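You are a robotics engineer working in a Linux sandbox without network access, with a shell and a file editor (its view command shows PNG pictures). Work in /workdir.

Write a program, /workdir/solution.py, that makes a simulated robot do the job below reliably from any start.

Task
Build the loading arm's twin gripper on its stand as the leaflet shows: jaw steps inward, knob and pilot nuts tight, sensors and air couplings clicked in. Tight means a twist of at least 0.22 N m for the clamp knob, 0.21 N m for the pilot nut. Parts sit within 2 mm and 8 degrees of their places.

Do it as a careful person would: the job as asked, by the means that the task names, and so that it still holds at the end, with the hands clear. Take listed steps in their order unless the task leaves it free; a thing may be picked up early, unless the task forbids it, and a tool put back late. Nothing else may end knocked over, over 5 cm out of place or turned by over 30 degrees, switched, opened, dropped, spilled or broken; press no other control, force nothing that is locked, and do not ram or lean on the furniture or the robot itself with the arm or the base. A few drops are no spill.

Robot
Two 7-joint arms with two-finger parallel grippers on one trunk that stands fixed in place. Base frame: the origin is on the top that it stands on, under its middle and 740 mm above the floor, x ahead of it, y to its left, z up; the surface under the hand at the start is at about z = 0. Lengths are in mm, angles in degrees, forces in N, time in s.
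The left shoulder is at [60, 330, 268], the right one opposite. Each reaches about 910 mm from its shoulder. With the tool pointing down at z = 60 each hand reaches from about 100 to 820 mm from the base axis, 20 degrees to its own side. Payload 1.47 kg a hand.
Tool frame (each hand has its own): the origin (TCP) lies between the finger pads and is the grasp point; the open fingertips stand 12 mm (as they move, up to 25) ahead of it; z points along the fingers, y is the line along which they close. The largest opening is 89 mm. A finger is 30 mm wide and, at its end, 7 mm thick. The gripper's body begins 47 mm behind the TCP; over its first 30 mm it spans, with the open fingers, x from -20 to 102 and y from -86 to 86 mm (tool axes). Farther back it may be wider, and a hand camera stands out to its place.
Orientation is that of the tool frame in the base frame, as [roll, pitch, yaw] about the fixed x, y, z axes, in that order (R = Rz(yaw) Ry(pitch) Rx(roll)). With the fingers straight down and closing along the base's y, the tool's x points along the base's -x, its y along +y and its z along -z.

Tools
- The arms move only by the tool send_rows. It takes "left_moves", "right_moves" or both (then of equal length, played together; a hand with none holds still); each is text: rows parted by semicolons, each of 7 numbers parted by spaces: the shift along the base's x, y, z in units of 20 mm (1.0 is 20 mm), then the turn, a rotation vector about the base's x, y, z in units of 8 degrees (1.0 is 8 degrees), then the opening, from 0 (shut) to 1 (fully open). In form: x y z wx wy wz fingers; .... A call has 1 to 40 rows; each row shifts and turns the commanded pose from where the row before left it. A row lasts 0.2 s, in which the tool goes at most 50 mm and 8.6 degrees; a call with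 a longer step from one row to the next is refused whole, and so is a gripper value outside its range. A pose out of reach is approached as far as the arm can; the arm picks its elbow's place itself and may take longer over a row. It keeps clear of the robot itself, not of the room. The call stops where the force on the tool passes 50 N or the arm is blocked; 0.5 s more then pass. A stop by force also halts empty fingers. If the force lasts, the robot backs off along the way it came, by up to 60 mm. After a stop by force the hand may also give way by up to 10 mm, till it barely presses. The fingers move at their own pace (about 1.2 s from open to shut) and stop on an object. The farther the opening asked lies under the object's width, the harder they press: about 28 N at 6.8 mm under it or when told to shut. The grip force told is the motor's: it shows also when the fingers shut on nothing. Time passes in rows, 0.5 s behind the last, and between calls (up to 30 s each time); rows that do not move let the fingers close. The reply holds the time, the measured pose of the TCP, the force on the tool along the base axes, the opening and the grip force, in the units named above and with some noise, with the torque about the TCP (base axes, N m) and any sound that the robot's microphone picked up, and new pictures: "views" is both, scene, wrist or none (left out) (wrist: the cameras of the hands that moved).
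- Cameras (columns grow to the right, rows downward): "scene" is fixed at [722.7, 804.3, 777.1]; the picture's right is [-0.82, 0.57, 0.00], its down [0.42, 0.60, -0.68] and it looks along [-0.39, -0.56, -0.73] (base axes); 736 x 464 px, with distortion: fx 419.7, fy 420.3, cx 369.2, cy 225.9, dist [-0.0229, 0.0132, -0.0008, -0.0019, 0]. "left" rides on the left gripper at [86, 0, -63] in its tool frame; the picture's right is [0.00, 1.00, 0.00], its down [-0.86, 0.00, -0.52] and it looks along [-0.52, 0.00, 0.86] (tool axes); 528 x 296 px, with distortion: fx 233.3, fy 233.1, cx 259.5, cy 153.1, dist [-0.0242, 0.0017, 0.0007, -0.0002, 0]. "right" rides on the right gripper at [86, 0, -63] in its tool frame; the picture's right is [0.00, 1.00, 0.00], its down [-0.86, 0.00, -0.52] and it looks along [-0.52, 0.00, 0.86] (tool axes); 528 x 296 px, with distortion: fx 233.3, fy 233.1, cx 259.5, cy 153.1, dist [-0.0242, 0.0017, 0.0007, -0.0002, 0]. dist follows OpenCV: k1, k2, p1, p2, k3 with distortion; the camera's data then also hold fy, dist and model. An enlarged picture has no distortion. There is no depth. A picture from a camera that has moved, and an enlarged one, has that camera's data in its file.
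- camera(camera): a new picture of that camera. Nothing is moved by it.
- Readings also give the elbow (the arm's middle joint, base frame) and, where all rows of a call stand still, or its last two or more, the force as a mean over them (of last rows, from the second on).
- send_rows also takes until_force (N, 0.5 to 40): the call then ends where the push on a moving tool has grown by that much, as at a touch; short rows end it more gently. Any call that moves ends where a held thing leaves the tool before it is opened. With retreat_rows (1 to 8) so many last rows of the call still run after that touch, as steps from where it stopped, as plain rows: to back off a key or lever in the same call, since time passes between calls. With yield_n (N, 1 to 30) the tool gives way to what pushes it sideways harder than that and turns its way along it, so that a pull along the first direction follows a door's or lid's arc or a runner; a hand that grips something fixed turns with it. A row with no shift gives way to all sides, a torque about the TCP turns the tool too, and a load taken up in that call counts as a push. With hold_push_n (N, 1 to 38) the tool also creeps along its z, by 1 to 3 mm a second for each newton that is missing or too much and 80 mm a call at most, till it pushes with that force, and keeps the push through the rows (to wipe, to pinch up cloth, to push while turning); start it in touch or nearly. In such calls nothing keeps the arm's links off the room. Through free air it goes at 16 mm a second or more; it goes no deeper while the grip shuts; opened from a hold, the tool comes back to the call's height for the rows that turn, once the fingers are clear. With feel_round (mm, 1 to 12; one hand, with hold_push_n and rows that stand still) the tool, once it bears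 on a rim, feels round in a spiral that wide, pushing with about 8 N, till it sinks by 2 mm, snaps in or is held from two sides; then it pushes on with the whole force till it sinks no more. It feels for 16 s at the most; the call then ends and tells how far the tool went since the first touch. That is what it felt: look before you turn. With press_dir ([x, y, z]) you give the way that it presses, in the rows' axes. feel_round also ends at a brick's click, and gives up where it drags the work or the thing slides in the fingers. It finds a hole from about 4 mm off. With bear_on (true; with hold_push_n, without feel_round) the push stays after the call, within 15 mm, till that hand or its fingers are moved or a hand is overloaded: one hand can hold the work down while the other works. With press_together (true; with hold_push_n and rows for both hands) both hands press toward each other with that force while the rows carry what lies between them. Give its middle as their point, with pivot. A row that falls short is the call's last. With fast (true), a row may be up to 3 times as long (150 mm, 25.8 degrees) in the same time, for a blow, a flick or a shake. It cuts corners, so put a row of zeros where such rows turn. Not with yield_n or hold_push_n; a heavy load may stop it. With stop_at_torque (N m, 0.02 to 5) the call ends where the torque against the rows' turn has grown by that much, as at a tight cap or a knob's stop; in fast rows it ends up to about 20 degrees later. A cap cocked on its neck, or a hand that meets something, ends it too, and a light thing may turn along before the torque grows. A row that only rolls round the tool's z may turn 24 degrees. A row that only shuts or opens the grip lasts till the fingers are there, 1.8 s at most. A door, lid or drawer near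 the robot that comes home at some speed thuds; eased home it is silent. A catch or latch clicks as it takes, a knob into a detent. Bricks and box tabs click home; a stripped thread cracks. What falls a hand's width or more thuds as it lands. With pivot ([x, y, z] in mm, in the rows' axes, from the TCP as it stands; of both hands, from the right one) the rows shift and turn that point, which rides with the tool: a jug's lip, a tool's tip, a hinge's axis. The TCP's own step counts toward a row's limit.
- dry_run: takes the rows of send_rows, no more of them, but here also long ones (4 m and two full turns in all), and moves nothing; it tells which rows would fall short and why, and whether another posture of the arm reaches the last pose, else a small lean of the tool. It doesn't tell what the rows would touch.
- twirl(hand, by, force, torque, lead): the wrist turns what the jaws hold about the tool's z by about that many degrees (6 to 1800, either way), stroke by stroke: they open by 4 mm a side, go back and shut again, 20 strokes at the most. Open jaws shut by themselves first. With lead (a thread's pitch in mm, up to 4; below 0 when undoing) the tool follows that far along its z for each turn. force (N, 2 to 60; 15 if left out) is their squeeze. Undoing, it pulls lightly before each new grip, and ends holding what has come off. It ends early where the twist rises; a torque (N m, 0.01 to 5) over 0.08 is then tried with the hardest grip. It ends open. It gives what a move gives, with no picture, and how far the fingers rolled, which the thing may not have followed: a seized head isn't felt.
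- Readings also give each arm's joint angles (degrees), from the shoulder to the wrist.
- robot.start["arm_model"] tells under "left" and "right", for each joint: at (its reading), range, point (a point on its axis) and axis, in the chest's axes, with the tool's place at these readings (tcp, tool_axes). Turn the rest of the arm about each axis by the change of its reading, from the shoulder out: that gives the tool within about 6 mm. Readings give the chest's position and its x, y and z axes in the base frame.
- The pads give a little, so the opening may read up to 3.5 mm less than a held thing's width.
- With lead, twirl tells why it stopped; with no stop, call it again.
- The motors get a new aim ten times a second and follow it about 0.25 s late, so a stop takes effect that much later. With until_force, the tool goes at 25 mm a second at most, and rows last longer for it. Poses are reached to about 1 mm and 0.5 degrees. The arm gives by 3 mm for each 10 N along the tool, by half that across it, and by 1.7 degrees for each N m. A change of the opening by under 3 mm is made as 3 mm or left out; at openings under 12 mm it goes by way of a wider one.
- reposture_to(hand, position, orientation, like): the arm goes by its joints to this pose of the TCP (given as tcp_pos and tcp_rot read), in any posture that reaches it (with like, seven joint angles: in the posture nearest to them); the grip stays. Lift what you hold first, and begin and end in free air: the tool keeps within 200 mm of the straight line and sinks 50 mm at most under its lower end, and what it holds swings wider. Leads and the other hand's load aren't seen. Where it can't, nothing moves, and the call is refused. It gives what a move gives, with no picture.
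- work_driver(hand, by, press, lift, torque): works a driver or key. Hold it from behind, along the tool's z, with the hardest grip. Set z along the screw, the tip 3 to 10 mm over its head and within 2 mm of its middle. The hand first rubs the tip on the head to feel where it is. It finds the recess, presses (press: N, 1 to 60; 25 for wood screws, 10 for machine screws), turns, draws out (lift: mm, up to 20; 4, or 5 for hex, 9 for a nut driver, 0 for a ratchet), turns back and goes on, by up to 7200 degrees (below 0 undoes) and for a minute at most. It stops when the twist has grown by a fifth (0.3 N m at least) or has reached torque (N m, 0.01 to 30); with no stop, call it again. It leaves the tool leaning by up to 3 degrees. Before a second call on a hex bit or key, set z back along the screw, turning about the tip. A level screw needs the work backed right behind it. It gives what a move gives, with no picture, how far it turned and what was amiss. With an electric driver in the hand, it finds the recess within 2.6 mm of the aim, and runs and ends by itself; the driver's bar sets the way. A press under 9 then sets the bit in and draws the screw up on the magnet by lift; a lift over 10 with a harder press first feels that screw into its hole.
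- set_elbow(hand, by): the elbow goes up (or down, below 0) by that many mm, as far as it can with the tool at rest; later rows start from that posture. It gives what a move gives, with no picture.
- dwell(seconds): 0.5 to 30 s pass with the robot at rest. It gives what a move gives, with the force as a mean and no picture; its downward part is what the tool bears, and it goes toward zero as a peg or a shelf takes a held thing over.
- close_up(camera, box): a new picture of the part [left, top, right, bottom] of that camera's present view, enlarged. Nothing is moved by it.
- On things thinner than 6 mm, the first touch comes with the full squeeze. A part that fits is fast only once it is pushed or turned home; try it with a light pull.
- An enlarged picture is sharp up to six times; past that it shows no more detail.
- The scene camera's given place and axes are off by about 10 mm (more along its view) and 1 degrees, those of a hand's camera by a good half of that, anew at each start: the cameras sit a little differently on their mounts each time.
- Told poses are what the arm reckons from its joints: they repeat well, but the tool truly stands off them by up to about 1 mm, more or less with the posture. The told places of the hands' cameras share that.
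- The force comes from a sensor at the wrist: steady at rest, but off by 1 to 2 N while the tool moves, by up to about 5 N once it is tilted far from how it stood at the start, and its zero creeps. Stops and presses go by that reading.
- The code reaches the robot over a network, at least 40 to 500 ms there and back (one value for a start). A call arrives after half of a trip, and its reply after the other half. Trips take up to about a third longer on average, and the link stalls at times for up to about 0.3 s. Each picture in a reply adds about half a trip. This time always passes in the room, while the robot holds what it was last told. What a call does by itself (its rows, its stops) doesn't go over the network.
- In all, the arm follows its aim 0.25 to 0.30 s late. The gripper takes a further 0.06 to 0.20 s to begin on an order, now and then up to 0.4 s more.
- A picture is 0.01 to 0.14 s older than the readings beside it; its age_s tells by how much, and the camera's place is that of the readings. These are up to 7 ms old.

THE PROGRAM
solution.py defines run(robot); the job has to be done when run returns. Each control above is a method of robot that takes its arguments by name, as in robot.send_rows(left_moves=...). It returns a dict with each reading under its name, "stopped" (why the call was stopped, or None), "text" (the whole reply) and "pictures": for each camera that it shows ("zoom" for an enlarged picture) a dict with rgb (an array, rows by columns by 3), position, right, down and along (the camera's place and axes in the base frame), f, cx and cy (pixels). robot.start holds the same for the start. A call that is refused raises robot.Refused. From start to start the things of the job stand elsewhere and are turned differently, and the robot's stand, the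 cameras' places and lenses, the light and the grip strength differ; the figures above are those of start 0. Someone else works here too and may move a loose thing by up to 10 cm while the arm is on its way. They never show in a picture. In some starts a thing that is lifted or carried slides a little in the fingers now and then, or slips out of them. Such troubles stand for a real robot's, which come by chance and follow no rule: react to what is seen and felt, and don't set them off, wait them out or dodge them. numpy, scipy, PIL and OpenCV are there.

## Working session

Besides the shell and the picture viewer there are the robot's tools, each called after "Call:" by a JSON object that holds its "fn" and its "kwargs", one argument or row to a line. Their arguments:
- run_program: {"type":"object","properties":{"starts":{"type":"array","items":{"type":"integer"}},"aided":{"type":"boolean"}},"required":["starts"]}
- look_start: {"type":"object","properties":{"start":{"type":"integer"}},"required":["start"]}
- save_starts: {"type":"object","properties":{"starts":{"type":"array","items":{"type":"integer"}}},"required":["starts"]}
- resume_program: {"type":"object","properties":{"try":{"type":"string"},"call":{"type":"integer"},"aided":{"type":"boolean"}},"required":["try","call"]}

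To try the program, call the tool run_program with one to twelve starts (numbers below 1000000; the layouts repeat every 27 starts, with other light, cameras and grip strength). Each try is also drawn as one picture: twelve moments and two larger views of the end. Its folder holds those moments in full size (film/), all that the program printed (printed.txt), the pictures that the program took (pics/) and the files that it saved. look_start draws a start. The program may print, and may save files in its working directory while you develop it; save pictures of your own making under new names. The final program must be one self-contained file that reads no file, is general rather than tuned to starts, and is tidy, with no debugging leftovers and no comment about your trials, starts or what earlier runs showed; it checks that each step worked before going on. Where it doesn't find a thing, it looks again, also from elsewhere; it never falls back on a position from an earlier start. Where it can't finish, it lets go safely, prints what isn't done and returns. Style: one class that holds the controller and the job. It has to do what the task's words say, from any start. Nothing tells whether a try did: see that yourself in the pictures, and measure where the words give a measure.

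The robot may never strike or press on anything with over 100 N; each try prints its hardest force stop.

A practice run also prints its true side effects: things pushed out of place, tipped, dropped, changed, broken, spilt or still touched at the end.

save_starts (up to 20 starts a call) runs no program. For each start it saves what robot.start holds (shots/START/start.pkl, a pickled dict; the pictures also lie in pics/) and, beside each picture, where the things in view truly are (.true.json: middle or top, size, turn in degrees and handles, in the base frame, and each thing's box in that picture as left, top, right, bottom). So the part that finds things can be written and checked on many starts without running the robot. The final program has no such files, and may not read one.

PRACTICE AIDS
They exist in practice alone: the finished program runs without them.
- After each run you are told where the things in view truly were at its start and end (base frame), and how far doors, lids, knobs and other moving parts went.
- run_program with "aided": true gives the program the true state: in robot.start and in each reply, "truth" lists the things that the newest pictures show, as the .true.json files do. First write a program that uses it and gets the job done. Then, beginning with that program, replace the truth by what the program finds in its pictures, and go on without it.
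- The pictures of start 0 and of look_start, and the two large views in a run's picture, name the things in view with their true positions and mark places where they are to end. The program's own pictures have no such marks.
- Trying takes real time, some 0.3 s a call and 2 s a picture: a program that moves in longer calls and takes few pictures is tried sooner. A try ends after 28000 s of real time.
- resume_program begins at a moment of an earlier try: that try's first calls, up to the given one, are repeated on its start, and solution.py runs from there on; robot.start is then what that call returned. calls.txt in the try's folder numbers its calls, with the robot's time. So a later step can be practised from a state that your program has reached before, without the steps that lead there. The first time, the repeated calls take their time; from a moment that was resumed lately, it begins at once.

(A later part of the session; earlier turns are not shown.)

```bash
cd /workdir && cat src/a_geometry.py src/b_models.py src/c_arm.py
```

```text
"""Builds the twin gripper on its stand, in the order of the leaflet.

Things are found by matching solid models against the hand cameras' pictures. Every move is
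checked against a model of the bench, and every step is checked by feel and by sight.
Lengths are in mm and angles in degrees; a pose is a 4 x 4 matrix.
"""
import functools
import itertools

import cv2
import numpy as np
from scipy.spatial.transform import Rotation

# ---------------------------------------------------------------- poses

UP = np.array([0.0, 0.0, 1.0])


def turn(vector):
    return cv2.Rodrigues(np.radians(np.asarray(vector, float)))[0]


def turn_vector(rotation):
    return np.degrees(Rotation.from_matrix(rotation).as_rotvec())


def frame(x=0.0, y=0.0, z=0.0, roll=0.0, pitch=0.0, yaw=0.0):
    (cr, cp, cy), (sr, sp, sy) = (f(np.radians([roll, pitch, yaw])) for f in (np.cos, np.sin))
    return np.array([[cy * cp, cy * sp * sr - sy * cr, cy * sp * cr + sy * sr, x],
                     [sy * cp, sy * sp * sr + cy * cr, sy * sp * cr - cy * sr, y],
                     [-sp, cp * sr, cp * cr, z],
                     [0.0, 0.0, 0.0, 1.0]])


def pose_of(position, rotation):
    pose = np.eye(4)
    pose[:3, :3], pose[:3, 3] = rotation, position
    return pose


def inverse(pose):
    return pose_of(-pose[:3, :3].T @ pose[:3, 3], pose[:3, :3].T)


def place(pose, points):
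    return np.asarray(points, float) @ pose[:3, :3].T + pose[:3, 3]


def nudged(pose, change):
    """The pose shifted by change[:3] and turned about its origin by change[3:], in outer axes."""
    return pose_of(pose[:3, 3] + change[:3], turn(change[3:6]) @ pose[:3, :3])


def raised(pose, height):
    return pose_of(pose[:3, 3] + height * UP, pose[:3, :3])


def gap(a, b):
    """The shift and the turn between two poses."""
    cosine = (np.trace(a[:3, :3].T @ b[:3, :3]) - 1) / 2
    return np.linalg.norm(a[:3, 3] - b[:3, 3]), np.degrees(np.arccos(np.clip(cosine, -1, 1)))


def tilt(pose):
    return np.degrees(np.arccos(np.clip(pose[2, 2], -1, 1)))


def heading(vector):
    return np.degrees(np.arctan2(vector[1], vector[0]))


def wrapped(angle):
    return (angle + 180) % 360 - 180


def unit(vector):
    return vector / (np.linalg.norm(vector, axis=-1, keepdims=True) + 1e-12)


def blend(start, end, share):
    return nudged(start, share * np.r_[end[:3, 3] - start[:3, 3], turn_vector(end[:3, :3] @ start[:3, :3].T)])


def line(start, end, stride=40.0, swing=8.0):
    """Poses on the straight way from start (left out) to end."""
    shift, angle = gap(start, end)
    count = max(1, int(np.ceil(max(shift / stride, angle / swing))))
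    return [blend(start, end, (i + 1) / count) for i in range(count)]


# ---------------------------------------------------------------- solids

COLOURS = ('black', 'grey', 'white', 'yellow', 'red', 'blue', 'green', 'wood')
NOTHING = np.zeros((0, 17))


def lathe(profile, colour, x=0.0, y=0.0, pose=None):
    """A turned solid given by (radius, height) pairs; without a colour it is a hole."""
    profile = np.array(profile, float)
    radius, low, high = profile[:, 0].max(), profile[0, 1], profile[-1, 1]
    ring = np.exp(1j * np.linspace(0, 2 * np.pi, 16, endpoint=False))
    corners = [(r * c.real, r * c.imag, z) for r, z in profile for c in ring]
    return dict(round=True, shape=profile, colour=colour, corners=np.array(corners),
                pose=frame(x, y) if pose is None else pose,
                low=np.array([-radius, -radius, low]), high=np.array([radius, radius, high]))


def prism(outline, low, high, colour, pose=None):
    """A solid raised from a convex, anticlockwise outline."""
    outline = np.array(outline, float)
    corners = np.array([(x, y, z) for z in (low, high) for x, y in outline])
    return dict(round=False, shape=outline, colour=colour, corners=corners,
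                pose=frame() if pose is None else pose, low=corners.min(0), high=corners.max(0))


def block(x0, x1, y0, y1, low, high, colour, pose=None, corner=0.0):
    outline = [(x0 + corner, y0), (x1 - corner, y0), (x1, y0 + corner), (x1, y1 - corner),
               (x1 - corner, y1), (x0 + corner, y1), (x0, y1 - corner), (x0, y0 + corner)]
    return prism(outline if corner else outline[::2], low, high, colour, pose)


def post(radius, low, high, colour, x=0.0, y=0.0, chamfer=0.0):
    top = [(radius, high - chamfer), (radius - chamfer, high)] if chamfer else [(radius, high)]
    return lathe([(radius, low)] + top, colour, x, y)


def hole(radius, low, high, x=0.0, y=0.0, chamfer=0.7):
    return post(radius, low, high, None, x, y) if not chamfer else lathe(
        [(radius, low), (radius, high - chamfer), (radius + chamfer, high)], None, x, y)


def bounds(solids, pose):
    """The bounding boxes and cylinders of solids, one row each: pose inverse, half size, round, colour."""
    rows = [np.r_[inverse(pose @ s['pose'] @ frame(*(s['low'] + s['high']) / 2))[:3].ravel(),
                  (s['high'] - s['low']) / 2, s['round'], COLOURS.index(s['colour'])] for s in solids if s['colour']]
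    return np.vstack([NOTHING, *rows])


def grown(boxes, margin):
    return boxes + np.r_[np.zeros(12), margin, margin, margin, 0, 0]


def in_bounds_axes(boxes, points):
    maps = boxes[:, :12].reshape(-1, 3, 4)
    return points @ maps[:, :, :3].transpose(0, 2, 1) + maps[:, None, :, 3]


def distances(boxes, points):
    """The signed distance from each bounding shape (rows) to each point (columns)."""
    local = np.abs(in_bounds_axes(boxes, points))
    rounds = boxes[:, 15] > 0
    local[rounds, :, 0] = np.hypot(local[rounds, :, 0], local[rounds, :, 1])
    local[rounds, :, 1] = -1e3
    local -= boxes[:, None, 12:15]
    return np.linalg.norm(np.maximum(local, 0), axis=2) + np.minimum(local.max(2), 0)


def hidden_by(boxes, points, eye):
    """Which points have one of the bounding shapes between them and the eye."""
    if not len(boxes) or not len(points):
        return np.zeros(len(points), bool)
    start = in_bounds_axes(boxes, points)
    way = in_bounds_axes(boxes, eye[None]) - start + 1e-9
    half = boxes[:, None, 12:15]
    ends = np.stack([(-half - start) / way, (half - start) / way])
    enter, leave = ends.min(0).max(2), ends.max(0).min(2)
    a, b = (way[..., :2] ** 2).sum(2), (start[..., :2] * way[..., :2]).sum(2)
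    root = np.sqrt(np.maximum(b * b - a * ((start[..., :2] ** 2).sum(2) - half[..., 0] ** 2), 0))
    rounds = boxes[:, 15:16] > 0
    enter = np.where(rounds, np.maximum(enter, (-b - root) / a), enter)
    leave = np.where(rounds, np.minimum(leave, (-b + root) / a), leave)
    return (np.minimum(leave, 1) - np.maximum(enter, 0) > 0.006).any(0)


def within(solids, points, skin=0.15):
    """Which points lie in the material of a model; holes count after the solids before them."""
    full = np.zeros(len(points), bool)
    for solid in solids:
        margin = skin if solid['colour'] else -skin
        local = place(inverse(solid['pose']), points)
        near = np.flatnonzero(((local > solid['low'] + margin)
                               & (local < solid['high'] - margin)).all(1))
        local, shape = local[near], solid['shape']
        if solid['round']:
            hit = np.hypot(*local[:, :2].T) < np.interp(local[:, 2], *shape.T[::-1]) - margin
        else:
            inward = unit(np.roll(shape, -1, 0) - shape)[:, ::-1] * [-1, 1]
            hit = (local[:, :2] @ inward.T - (shape * inward).sum(1) > margin).all(1)
        full[near[hit]] = bool(solid['colour'])
    return full


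def edge_points(solids, eye, spacing):
    """Points on the edges and outlines of a model that the eye sees, and their directions."""
    points, directions = [], []
    for solid in solids:
        shape, lines, arcs = solid['shape'], [], []
        if solid['round']:
            x, y, z = place(inverse(solid['pose']), eye)
            for radius, height in shape:
                count = max(10, int(2 * np.pi * radius / spacing))
                ring = np.exp(2j * np.pi * np.arange(count) / count)
                arcs.append(np.c_[radius * ring.real, radius * ring.imag, np.full(count, height),
                                  -ring.imag, ring.real, np.zeros(count)])
            for (r0, z0), (r1, z1) in zip(shape, shape[1:]):
                cosine = (r0 + (r1 - r0) * (z - z0) / (z1 - z0)) / (np.hypot(x, y) + 1e-9)
                if solid['colour'] and abs(cosine) < 1:
                    for angle in np.arctan2(y, x) + np.arccos(cosine) * np.array([1, -1]):
                        c, s = np.cos(angle), np.sin(angle)
                        lines.append((r0 * c, r0 * s, z0, r1 * c, r1 * s, z1))
        else:
            low, high = solid['low'][2], solid['high'][2]
            sides = unit(np.roll(shape, -1, 0) - shape)
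            for a, b, bend in zip(shape, np.roll(shape, -1, 0), (sides * np.roll(sides, 1, 0)).sum(1)):
                lines += [(*a, low, *b, low), (*a, high, *b, high)] + [(*a, low, *a, high)] * int(bend < 0.8)
        if lines:
            start, way = np.hsplit(np.array(lines), 2)
            way = way - start
            counts = np.round(np.linalg.norm(way, axis=1) / spacing).astype(int)
            index = np.repeat(np.arange(len(lines)), counts)
            share = (np.arange(len(index)) - (np.cumsum(counts) - counts)[index] + 0.5) / counts[index]
            arcs.append(np.c_[start[index] + share[:, None] * way[index], unit(way[index])])
        found = np.vstack(arcs)
        points.append(place(solid['pose'], found[:, :3]))
        directions.append(found[:, 3:] @ solid['pose'][:3, :3].T)
    points, directions = np.vstack(points), np.vstack(directions)
    for steps in (np.array([0.4, 0.9, 1.6, 2.6]), np.r_[4:20:2.0, 20:64:4.0]):
        rays = points[:, None] + steps[:, None] * unit(eye - points)[:, None]
        seen = ~within(solids, rays.reshape(-1, 3)).reshape(-1, len(steps)).any(1)
        points, directions = points[seen], directions[seen]
    return points, directions


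# ---------------------------------------------------------------- the things of the job

BAR_SEAT = 28.0             # heights over the bench, on the stand
BAR_TOP = 40.0
RODS = (-85.0, 85.0)
SLOTS = (90.0, 210.0, 330.0)
SOCKET_X, SOCKET_Y = 146.0, 15.0
RACK_TOP = 15.5
RACK_HOLES = {'sensor': (-60.0, -20.0), 'coupling': (20.0, 60.0)}


def polar(radius, angle):
    return radius * np.cos(np.radians(angle)), radius * np.sin(np.radians(angle))


def stand_model():
    solids = [block(-149.6, 149.6, -47.7, 47.7, 0, 10, 'green'), post(30, 10, 27.4, 'blue'),
              post(4, 28, 56, 'grey', chamfer=1), block(-120.3, -29.9, -45.8, -34.4, 10, 10.1, 'white'),
              post(4, 28, 39, 'grey', -36, chamfer=1), post(3, 28, 39, 'grey', 36, chamfer=1)]
    for side in (frame(), frame(yaw=180)):
        solids += [block(29, 140, -8, 8, 10, 27.7, 'green', side),
                   block(106.2, 129.8, -23.8, 23.8, 10, 27.7, 'green', side)]
    return solids


def bar_model():
    solids = [block(-161.8, 161.8, -28.9, 28.9, 0, 11.9, 'blue', corner=5),
              hole(4.3, 0, 11.9), hole(4.2, 0, 11.9, -36), hole(3.2, 0, 11.9, 36)]
    for rod in RODS:
        solids.append(post(4, 11.9, 85.8, 'grey', rod, chamfer=1))
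        solids += [post(2.7, 11.9, 17.4, 'grey', rod + x, y, 0.8) for x, y in (polar(20, a) for a in SLOTS)]
    for x in (-SOCKET_X, SOCKET_X):
        solids += [post(9.6, 11.9, 12, 'yellow', x, SOCKET_Y), hole(5.25, 0, 12, x, SOCKET_Y),
                   post(9.6, 11.9, 12, 'white', x, -SOCKET_Y), hole(3.75, 0, 12, x, -SOCKET_Y)]
    return solids


def body_model():
    solids = [lathe([(29, 0), (29, 12), (29, 25.4)], 'grey')]
    land = [polar(29, a) for a in np.linspace(-47, 47, 14)] + [polar(13.2, 30.5), polar(13.2, -30.5)]
    for angle in SLOTS:
        solids += [prism(land, 25.4, 35.6, 'grey', frame(yaw=angle + 60)),
                   block(27.5, 34, -5.8, 5.8, 17.6, 25.4, 'grey', frame(yaw=angle)),
                   post(2.45, 25.4, 33.6, 'grey', *polar(18.55, angle), 0.8)]
    return solids + [hole(11, 12, 25.4, chamfer=0), hole(4.4, 0, 12)]


def rack_model():
    holes = [hole(radius, 3, RACK_TOP, x, chamfer=0.5)
             for kind, radius in (('sensor', 5.2), ('coupling', 3.65)) for x in RACK_HOLES[kind]]
    return [block(-85, 85, -18, 18, 0, RACK_TOP, 'white', corner=4)] + holes


MODELS = {
    'stand': stand_model(),
    'rack': rack_model(),
    'rest': [block(-110, -90, -38, 38, 0, 12, 'wood'), block(90, 110, -38, 38, 0, 12, 'wood'),
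             block(-90, 90, -8, 8, 0, 6, 'wood')],
    'bar': bar_model(),
    'knob': [post(10, 0, 10, 'grey'), post(17.6, 10, 32, 'black', chamfer=1), hole(4.3, 0, 32, chamfer=1.2)],
    'body': body_model(),
    'piston': [lathe([(9.8, 0), (10.4, 0.6), (10.4, 21.6), (9.8, 22.2)], 'yellow'),
               post(7.9, 22.2, 44.9, 'yellow', chamfer=0.7), hole(4.4, 0, 44.9)],
    'jaw': [block(-13, 12.9, -5.9, 5.9, 0, 9.6, 'black'), block(0.2, 12.9, -5.9, 5.9, 9.6, 17.8, 'black'),
            block(7.4, 12.9, -5.9, 5.9, 17.8, 28.8, 'black'), hole(2.75, 0, 9.6, -6.6, chamfer=0.6)],
    'cover': [post(24, 0, 4.6, 'red', chamfer=0.75), post(13, 4.6, 23.8, 'red', chamfer=0.75),
              hole(8.3, 0, 23.8)],
    'nut': [lathe([(11.7, 0), (12.5, 0.8), (12.5, 4.1)], 'grey'),
            lathe([(12.6, 4.3), (14.2, 6.1), (14.2, 19.3), (14, 20.5), (12.5, 22)], 'grey'),
            lathe([(5.7, 0), (4.3, 1.4), (4.3, 20.5), (5.8, 22)], None)],
    'coupling': [lathe([(2.7, 0), (3.4, 0.8), (3.4, 10)], 'yellow'), post(8, 10, 15, 'yellow'),
                 post(6.5, 15, 34, 'white'), post(7, 34, 38, 'blue', chamfer=0.8)],
    'sensor': [lathe([(4.1, 0), (4.9, 0.8), (4.9, 9.9)], 'grey'), post(8, 9.9, 13.9, 'grey'),
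               post(6.5, 13.9, 35.9, 'yellow'), post(6.5, 35.9, 43.7, 'black', chamfer=1.5)],
}

# How many of each loose part there are, and the ways (roll, pitch) in which it can lie, the usual one first.
COUNTS = {'knob': 1, 'body': 2, 'piston': 2, 'jaw': 6, 'cover': 2, 'nut': 2, 'coupling': 2, 'sensor': 2}
RESTING = {
    'bar': [(0, 0)],
    'knob': [(0, 0), (0, 180), (0, 90)],
    'body': [(0, 0), (0, 180), (90, 0)],
    'piston': [(0, 0), (0, 90), (0, 180)],
    'jaw': [(0, 0), (90, 0), (-90, 0), (0, 90), (0, -136.7)],
    'cover': [(0, 0), (0, 180), (0, 120)],
    'nut': [(0, 0), (0, 90), (0, 180)],
    'coupling': [(0, 93.5), (0, 180)],
    'sensor': [(0, 93), (0, 180)],
}
# Ways in which a part can be let go so that it settles on its base.
TILTED = {'jaw': [(0, 18), (0, -22), (0, -40)], 'cover': [(0, 20), (0, 40)], 'body': [(20, 0)], 'knob': [(0, 12)]}
CORNERS = {kind: np.vstack([place(solid['pose'], solid['corners']) for solid in solids if solid['colour']])
           for kind, solids in MODELS.items()}
MIDDLES = {kind: np.array([0, 0, corners[:, 2].max() / 2]) for kind, corners in CORNERS.items()}


def rested(kind, rotation, spot):
    """The pose of a thing with that rotation whose middle is over a spot, and which touches the spot's level."""
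    middle = rotation @ MIDDLES[kind]
    return pose_of([spot[0] - middle[0], spot[1] - middle[1], spot[2] - (CORNERS[kind] @ rotation[2]).min()], rotation)


def period(kind, roll, pitch):
    """The turn on the bench after which a part that lies that way looks the same."""
    return 360 if kind in ('bar', 'jaw') or (roll + pitch) % 180 else 120 if kind == 'body' else 1


@functools.lru_cache(maxsize=None)
def filling(kind):
    """Points that fill a part's material evenly."""
    axes = (np.arange(low + 1, high, 4) for low, high in zip(CORNERS[kind].min(0), CORNERS[kind].max(0)))
    points = np.array(list(itertools.product(*axes)))
    return points[within(MODELS[kind], points)]


@functools.lru_cache(maxsize=None)
def attitudes(kind, *ways):
    """The rotations of a loose part that lies in some of the ways in which it can, or in any."""
    return [frame(0, 0, 0, *way, yaw)[:3, :3]
            for way in ways or RESTING[kind] for yaw in range(0, period(kind, *way), 15)]


@functools.lru_cache(maxsize=None)
def all_attitudes(kind):
    """Rotations spread evenly over all that a part can have."""
    return [(frame(pitch=pitch, yaw=yaw) @ frame(yaw=spin))[:3, :3]
            for pitch in range(0, 181, 18)
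            for yaw in np.linspace(0, 360, max(1, round(polar(20, pitch)[1])), endpoint=False)
            for spin in range(0, period(kind, 0, 0), 20)]


def thing_at(kind, pose):
    """A thing as it is known: sure once its place is beyond doubt, studied once it has been seen from all round."""
    return dict(kind=kind, pose=pose, boxes=bounds(MODELS[kind], pose), sure=False, studied=False, edges=0, range=np.inf)


def middle_of(thing):
    return place(thing['pose'], MIDDLES[thing['kind']])


def upset(kind, pose):
    """By how much a part is tipped from the way in which it usually lies."""
    return abs(tilt(pose) - RESTING[kind][0][1])


def lies_as_usual(kind, pose):
    return upset(kind, pose) < 10


# The leaflet's face with its printed frames, and the room that it takes on its easel, from the middle of its foot.
FACE = frame(roll=60)
LEAFLET = ([block(-215, 215, 0, 305, -4, 0, 'white', FACE), block(58, 196, 29, 70, 0, 0.1, 'blue', FACE)]
           + [block(x, x + 103, y, y + 89, 0, 0.1, 'white', FACE) for x in (-206, -103, 0, 103) for y in (98, 187)]
           + [block(x0, x1, 9, 98, 0, 0.1, 'white', FACE) for x0, x1 in ((-206, -103), (-103, 51.5), (51.5, 206))])
EASEL = [block(-219, 219, 0, 312, -10, 2, 'black', FACE), block(-217, 217, 0, 190, 0, 3, 'white'),
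         block(-110, 110, 55, 200, 0, 90, 'white'), block(-110, 110, 110, 200, 0, 190, 'white')]

# In the stand's frame.
WALL = [block(-1500, 1500, 452, 700, -50, 1500, 'white')]
BOLTS = [post(7, 10, 16, 'black', x, y) for x in (-140, 140) for y in (-36, 36)]
# ---------------------------------------------------------------- the robot

HANDS = ('left', 'right')
SHOULDERS = {'left': np.array([60.0, 330.0, 268.0]), 'right': np.array([60.0, -330.0, 268.0])}
UPPER_ARM, FOREARM = np.hypot(52.5, 293.0), np.hypot(77.5, 342.5)
WRIST_OFFSET, HAND_LENGTH = 76.0, 247.0
FULL_OPENING = 89.0
DOWNWARD = frame(roll=180)
CAMERA_MOUNT = frame(86, 0, -63, pitch=-31.1) @ frame(yaw=90)
TRUNK = [post(56, 0, 70, 'grey'), block(-250, 64, -32, 32, 65, 140, 'black'),
         block(-400, -40, -40, 40, 100, 500, 'black')]


def other(hand):
    return HANDS[hand == 'left']


def posture(hand, pose):
    """Joint angles, elbow and wrist for a tool pose with the elbow up; None if out of easy reach."""
    shoulder, along = SHOULDERS[hand], pose[:3, 2]
    offset = (pose[:3, 3] - shoulder) * [1, 1, 0]
    for _ in range(6):
        offset = unit(offset - along * (offset @ along))
        wrist = pose[:3, 3] - HAND_LENGTH * along - WRIST_OFFSET * offset - shoulder
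        span = np.linalg.norm(wrist)
        reach = np.clip(span, 140, UPPER_ARM + FOREARM - 8)
        outward = unit(wrist * [1, 1, 0])
        slope = np.arctan2(wrist @ outward, wrist[2])
        upper = slope - np.arccos((UPPER_ARM ** 2 + reach ** 2 - FOREARM ** 2) / (2 * UPPER_ARM * reach))
        lower = slope + np.arccos((FOREARM ** 2 + reach ** 2 - UPPER_ARM ** 2) / (2 * FOREARM * reach))
        lower += np.arctan2(77.5, 342.5)
        forearm = np.sin(lower) * outward + np.cos(lower) * UP
        offset = offset + unit(forearm - along * (forearm @ along))
    offset = unit(offset)
    if span != reach or wrist @ outward < 70:
        return None
    hinge, across = unit(np.cross(forearm, along)), np.cross(UP, outward)
    sense = 1 if hand == 'right' else -1
    lift = upper - np.arctan2(52.5, 293.0)
    joints = np.degrees([sense * np.arctan2(outward[1], outward[0]), lift, 0, lower - lift,
                         sense * np.arctan2(np.cross(across, hinge) @ forearm, across @ hinge),
                         np.arccos(forearm @ along),
                         sense * np.arctan2(np.cross(offset, pose[:3, 0]) @ along, offset @ pose[:3, 0])])
    if (np.abs(joints) > [165, 105, 1, 178, 110, 165, 163]).any() or joints[5] < 12:
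        return None
    return joints, shoulder + UPPER_ARM * (np.sin(upper) * outward + np.cos(upper) * UP), shoulder + wrist


def arm_terms(hand, pose, wrist_angle):
    """A tool pose as bearing, radius, height, lean and roll, all relative to the arm's base."""
    offset = pose[:3, 3] - SHOULDERS[hand] * [1, 1, 0]
    bearing = heading(offset)
    relative = turn([0, 0, -bearing]) @ pose[:3, :3] @ DOWNWARD[:3, :3]
    lean = unit(np.cross(UP, relative[:, 2])) * tilt(relative)
    roll = heading((turn(-lean) @ relative)[:, 0])
    expected = wrist_angle * (1 if hand == 'left' else -1)
    return np.array([bearing, np.hypot(*offset[:2]), offset[2], *lean[:2], expected + wrapped(roll - expected)])


def arm_pose(hand, terms):
    bearing, radius, height, lean_x, lean_y, roll = terms
    return (frame(*SHOULDERS[hand][:2], yaw=bearing) @ pose_of([radius, 0, height], turn([lean_x, lean_y, 0]))
            @ frame(yaw=roll) @ DOWNWARD)


def fingertip(opening):
    """How far the fingertips stand ahead of the tool's origin."""
    return np.sqrt(55.0 ** 2 - (opening / 2 - 9) ** 2) - 30.0


def finger_solids(opening):
    """Pads, plates and backings of both fingers as the hand's camera sees them."""
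    tip, inner = fingertip(opening) - 2, opening / 2
    return [solid for side in (frame(), frame(yaw=180)) for solid in (
        block(-14.6, 14.6, inner, inner + 2.4, tip - 36.8, tip - 0.3, 'black', side),
        block(-14.6, 14.6, inner + 2.4, inner + 7.5, tip - 37.8, tip, 'black', side),
        block(-8.7, 8.7, inner + 7.5, inner + 13.3, tip - 40, tip - 10.5, 'black', side))]


def knuckle_solids(opening):
    tip, inner = fingertip(opening), opening / 2
    return [block(-15, 15, inner - 2, inner + 24, tip - 70, tip - 39, 'black', side)
            for side in (frame(), frame(yaw=180))]


@functools.lru_cache(maxsize=None)
def hand_balls(opening):
    """The hand as balls (x, y, z, radius) in the tool's frame."""
    tip, inner = fingertip(opening), opening / 2
    knuckle = np.interp(opening, [13, 36, 62, 89], [52, 62, 72, 80]), np.interp(opening, [13, 89], [-46, -72])
    balls = []
    for side in (-1, 1):
        balls += [(x, side * (inner + y), tip - z, 1) for x in np.linspace(-14, 14, 6)
                  for y in (1, 6) for z in (1, 7, 14, 22, 30, 38)]
        balls += [(x, side * (inner + 9), tip - z, 3.5) for x in (-6, 0, 6) for z in (13, 20, 28, 36)]
        balls += [(x, side * (inner + 8), tip - 47, 8) for x in (-8, 8)]
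        balls += [(0, side * (inner + 8 + s * (knuckle[0] - inner - 8)), tip - 47 + s * (knuckle[1] - tip + 47), 8)
                  for s in (0.33, 0.67, 1)]
    balls += [(x, y, -58, 11) for x in (-10, 10) for y in np.linspace(-42, 42, 8)]
    balls += [(0, y, z, r) for z, r in ((-80, 28), (-110, 33), (-140, 38)) for y in (-24, 0, 24)]
    balls += [(-42, y, z, 17) for y in (-8, 8) for z in (-95, -110)]
    balls += [(92, 0, -79, 23), (70, 0, -100, 10), (52, 0, -112, 10), (0, 0, -175, 56), (0, 0, -230, 55)]
    return np.array(balls, float)


def swept_balls(first, last):
    """The hand as balls while its fingers go from one opening to another."""
    openings = np.linspace(first, last, int(abs(last - first) / 18) + 2)
    return np.unique(np.vstack([hand_balls(round(opening)) for opening in openings]), axis=0)


def arm_balls(hand, elbow, wrist):
    shoulder = SHOULDERS[hand]
    return np.array([(*(shoulder + elbow) / 2, 75), (*elbow, 75), (*(2 * elbow + wrist) / 3, 70),
                     (*(elbow + 2 * wrist) / 3, 65), (*wrist, 65)])


def arm_base(hand):
    x, y = SHOULDERS[hand][:2]
    return [post(64, 0, 12, 'white', x, y), post(47, 12, 340, 'white', x, y),
            block(x - 95, x - 40, y - 30, y + 30, 20, 65, 'white')]


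# The room round each arm's base that the robot keeps the hands out of.
KEEP_OUT = {hand: bounds([post(63, 0, 115, 'white', x + 15, y), post(74, 115, 345, 'white', x, y)]
                         + arm_base(hand), frame()) for hand, (x, y, _) in SHOULDERS.items()}


def rows(start, poses, opening):
    """The text of the rows that lead from start through poses."""
    steps = [np.r_[(b[:3, 3] - a[:3, 3]) / 20, turn_vector(b[:3, :3] @ a[:3, :3].T) / 8, opening / FULL_OPENING]
             for a, b in zip([start] + poses, poses)]
    return ';'.join(' '.join(f'{value:.5f}' for value in step) for step in steps)


def sweep(hand, start, end):
    """Poses on the way between two sets of arm terms, a row apart."""
    poses = [arm_pose(hand, start + (end - start) * i / 4) for i in range(5)]
    shift, angle = 4 * np.max([gap(a, b) for a, b in zip(poses, poses[1:])], axis=0)
    count = int(np.ceil(max(shift / 42, (angle + abs(end[0] - start[0]) / 3) / 7.5) - 0.01))
    return [arm_pose(hand, start + (end - start) * (i + 1) / count) for i in range(count)]


def clearance(hand, pose, balls, boxes):
    """The least gap between the arm, with balls on its tool, and bounding shapes; below 0 out of reach."""
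    near = np.vstack([boxes[distances(boxes, pose[None, :3, 3])[:, 0] < 330], KEEP_OUT[hand]])
    room, found = (distances(near, place(pose, balls[:, :3])) - balls[:, 3]).min(), posture(hand, pose)
    if found is None:
        return min(room, -1.0)
    links = arm_balls(hand, *found[1:])
    return min(room, (distances(boxes, links[:, :3]) - links[:, 3]).min())


def detours(first, last):
    """Corners, in arm terms, of ways between two poses: the plain and low ways first, then random ones."""
    def over(end, height):
        return np.r_[end[:2], max(end[2], height), end[3:]]

    yield [first, last]
    low, high = sorted([first[2], last[2]])
    for height in (low, high, high + 30, high + 70, high + 120, high + 200, high + 280, high + 360):
        for widest, upright in ((900, 1), (600, 1), (480, 0), (360, 0), (250, 0)):
            tops = [over(end, min(height, end[2] + widest / 4)) for end in (first, last)]
            inner = [np.r_[end[0], np.clip(end[1], 240, widest), max(end[2], height), upright * end[3:5], end[5]]
                     for end in (first, last)]
            yield [first, tops[0], *inner, tops[1], last]
    random = np.random.default_rng(0)
    for _ in range(250):
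        inner = first + np.sort(random.random((2, 6)), axis=0) * (last - first)
        inner[:, 1:3] = random.uniform([220, 100], [600, max(380, high + 300)], (2, 2))
        ends = np.array([first, last])
        ends[:, :2] += random.uniform(-1, 1, (2, 2)) * [9, 70] * random.integers(2, size=(2, 1))
        ends[:, 2] += random.uniform(0, 80, 2)
        yield [first, ends[0], *inner, ends[1], last]


def routes(hand, start, wrist_angle, goal, balls, boxes):
    """Free ways from start to goal, as poses a row apart; first those with room to spare."""
    rooms = [clearance(hand, pose, balls, boxes) for pose in (start, goal)]
    if rooms[1] < 0:
        return

    def free(pose):
        wanted = min(room - 1 + 0.15 * max(gap(pose, end)[0] - 40, 0) for room, end in zip(rooms, (start, goal)))
        return clearance(hand, pose, balls, boxes) >= min(margin, wanted)

    first, last = arm_terms(hand, start, wrist_angle), arm_terms(hand, goal, posture(hand, goal)[0][6])
    for margin, corners in itertools.product((14, 6), detours(first, last)):
        if all(free(arm_pose(hand, corner)) for corner in corners[1:-1]):
            legs = [leg for leg in (sweep(hand, a, b) for a, b in zip(corners, corners[1:])) if leg]
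            poses = [pose for leg in legs for pose in leg]
            halves = (blend(a, b, 0.5) for a, b in zip([start] + poses, poses))
            if all(map(free, poses[::3])) and all(map(free, poses)) and all(map(free, halves)):
                yield [pose for leg in legs for pose in leg + leg[-1:]] or [goal]


def vantage(point, yaw, lean, distance):
    """The tool's pose from which its camera sees a point; a lean lifts the camera's side."""
    rotation = (frame(yaw=yaw, pitch=-lean) @ DOWNWARD)[:3, :3]
    return pose_of(point - rotation @ place(CAMERA_MOUNT, distance * unit(np.array([0, -0.18, 1]))), rotation)
```

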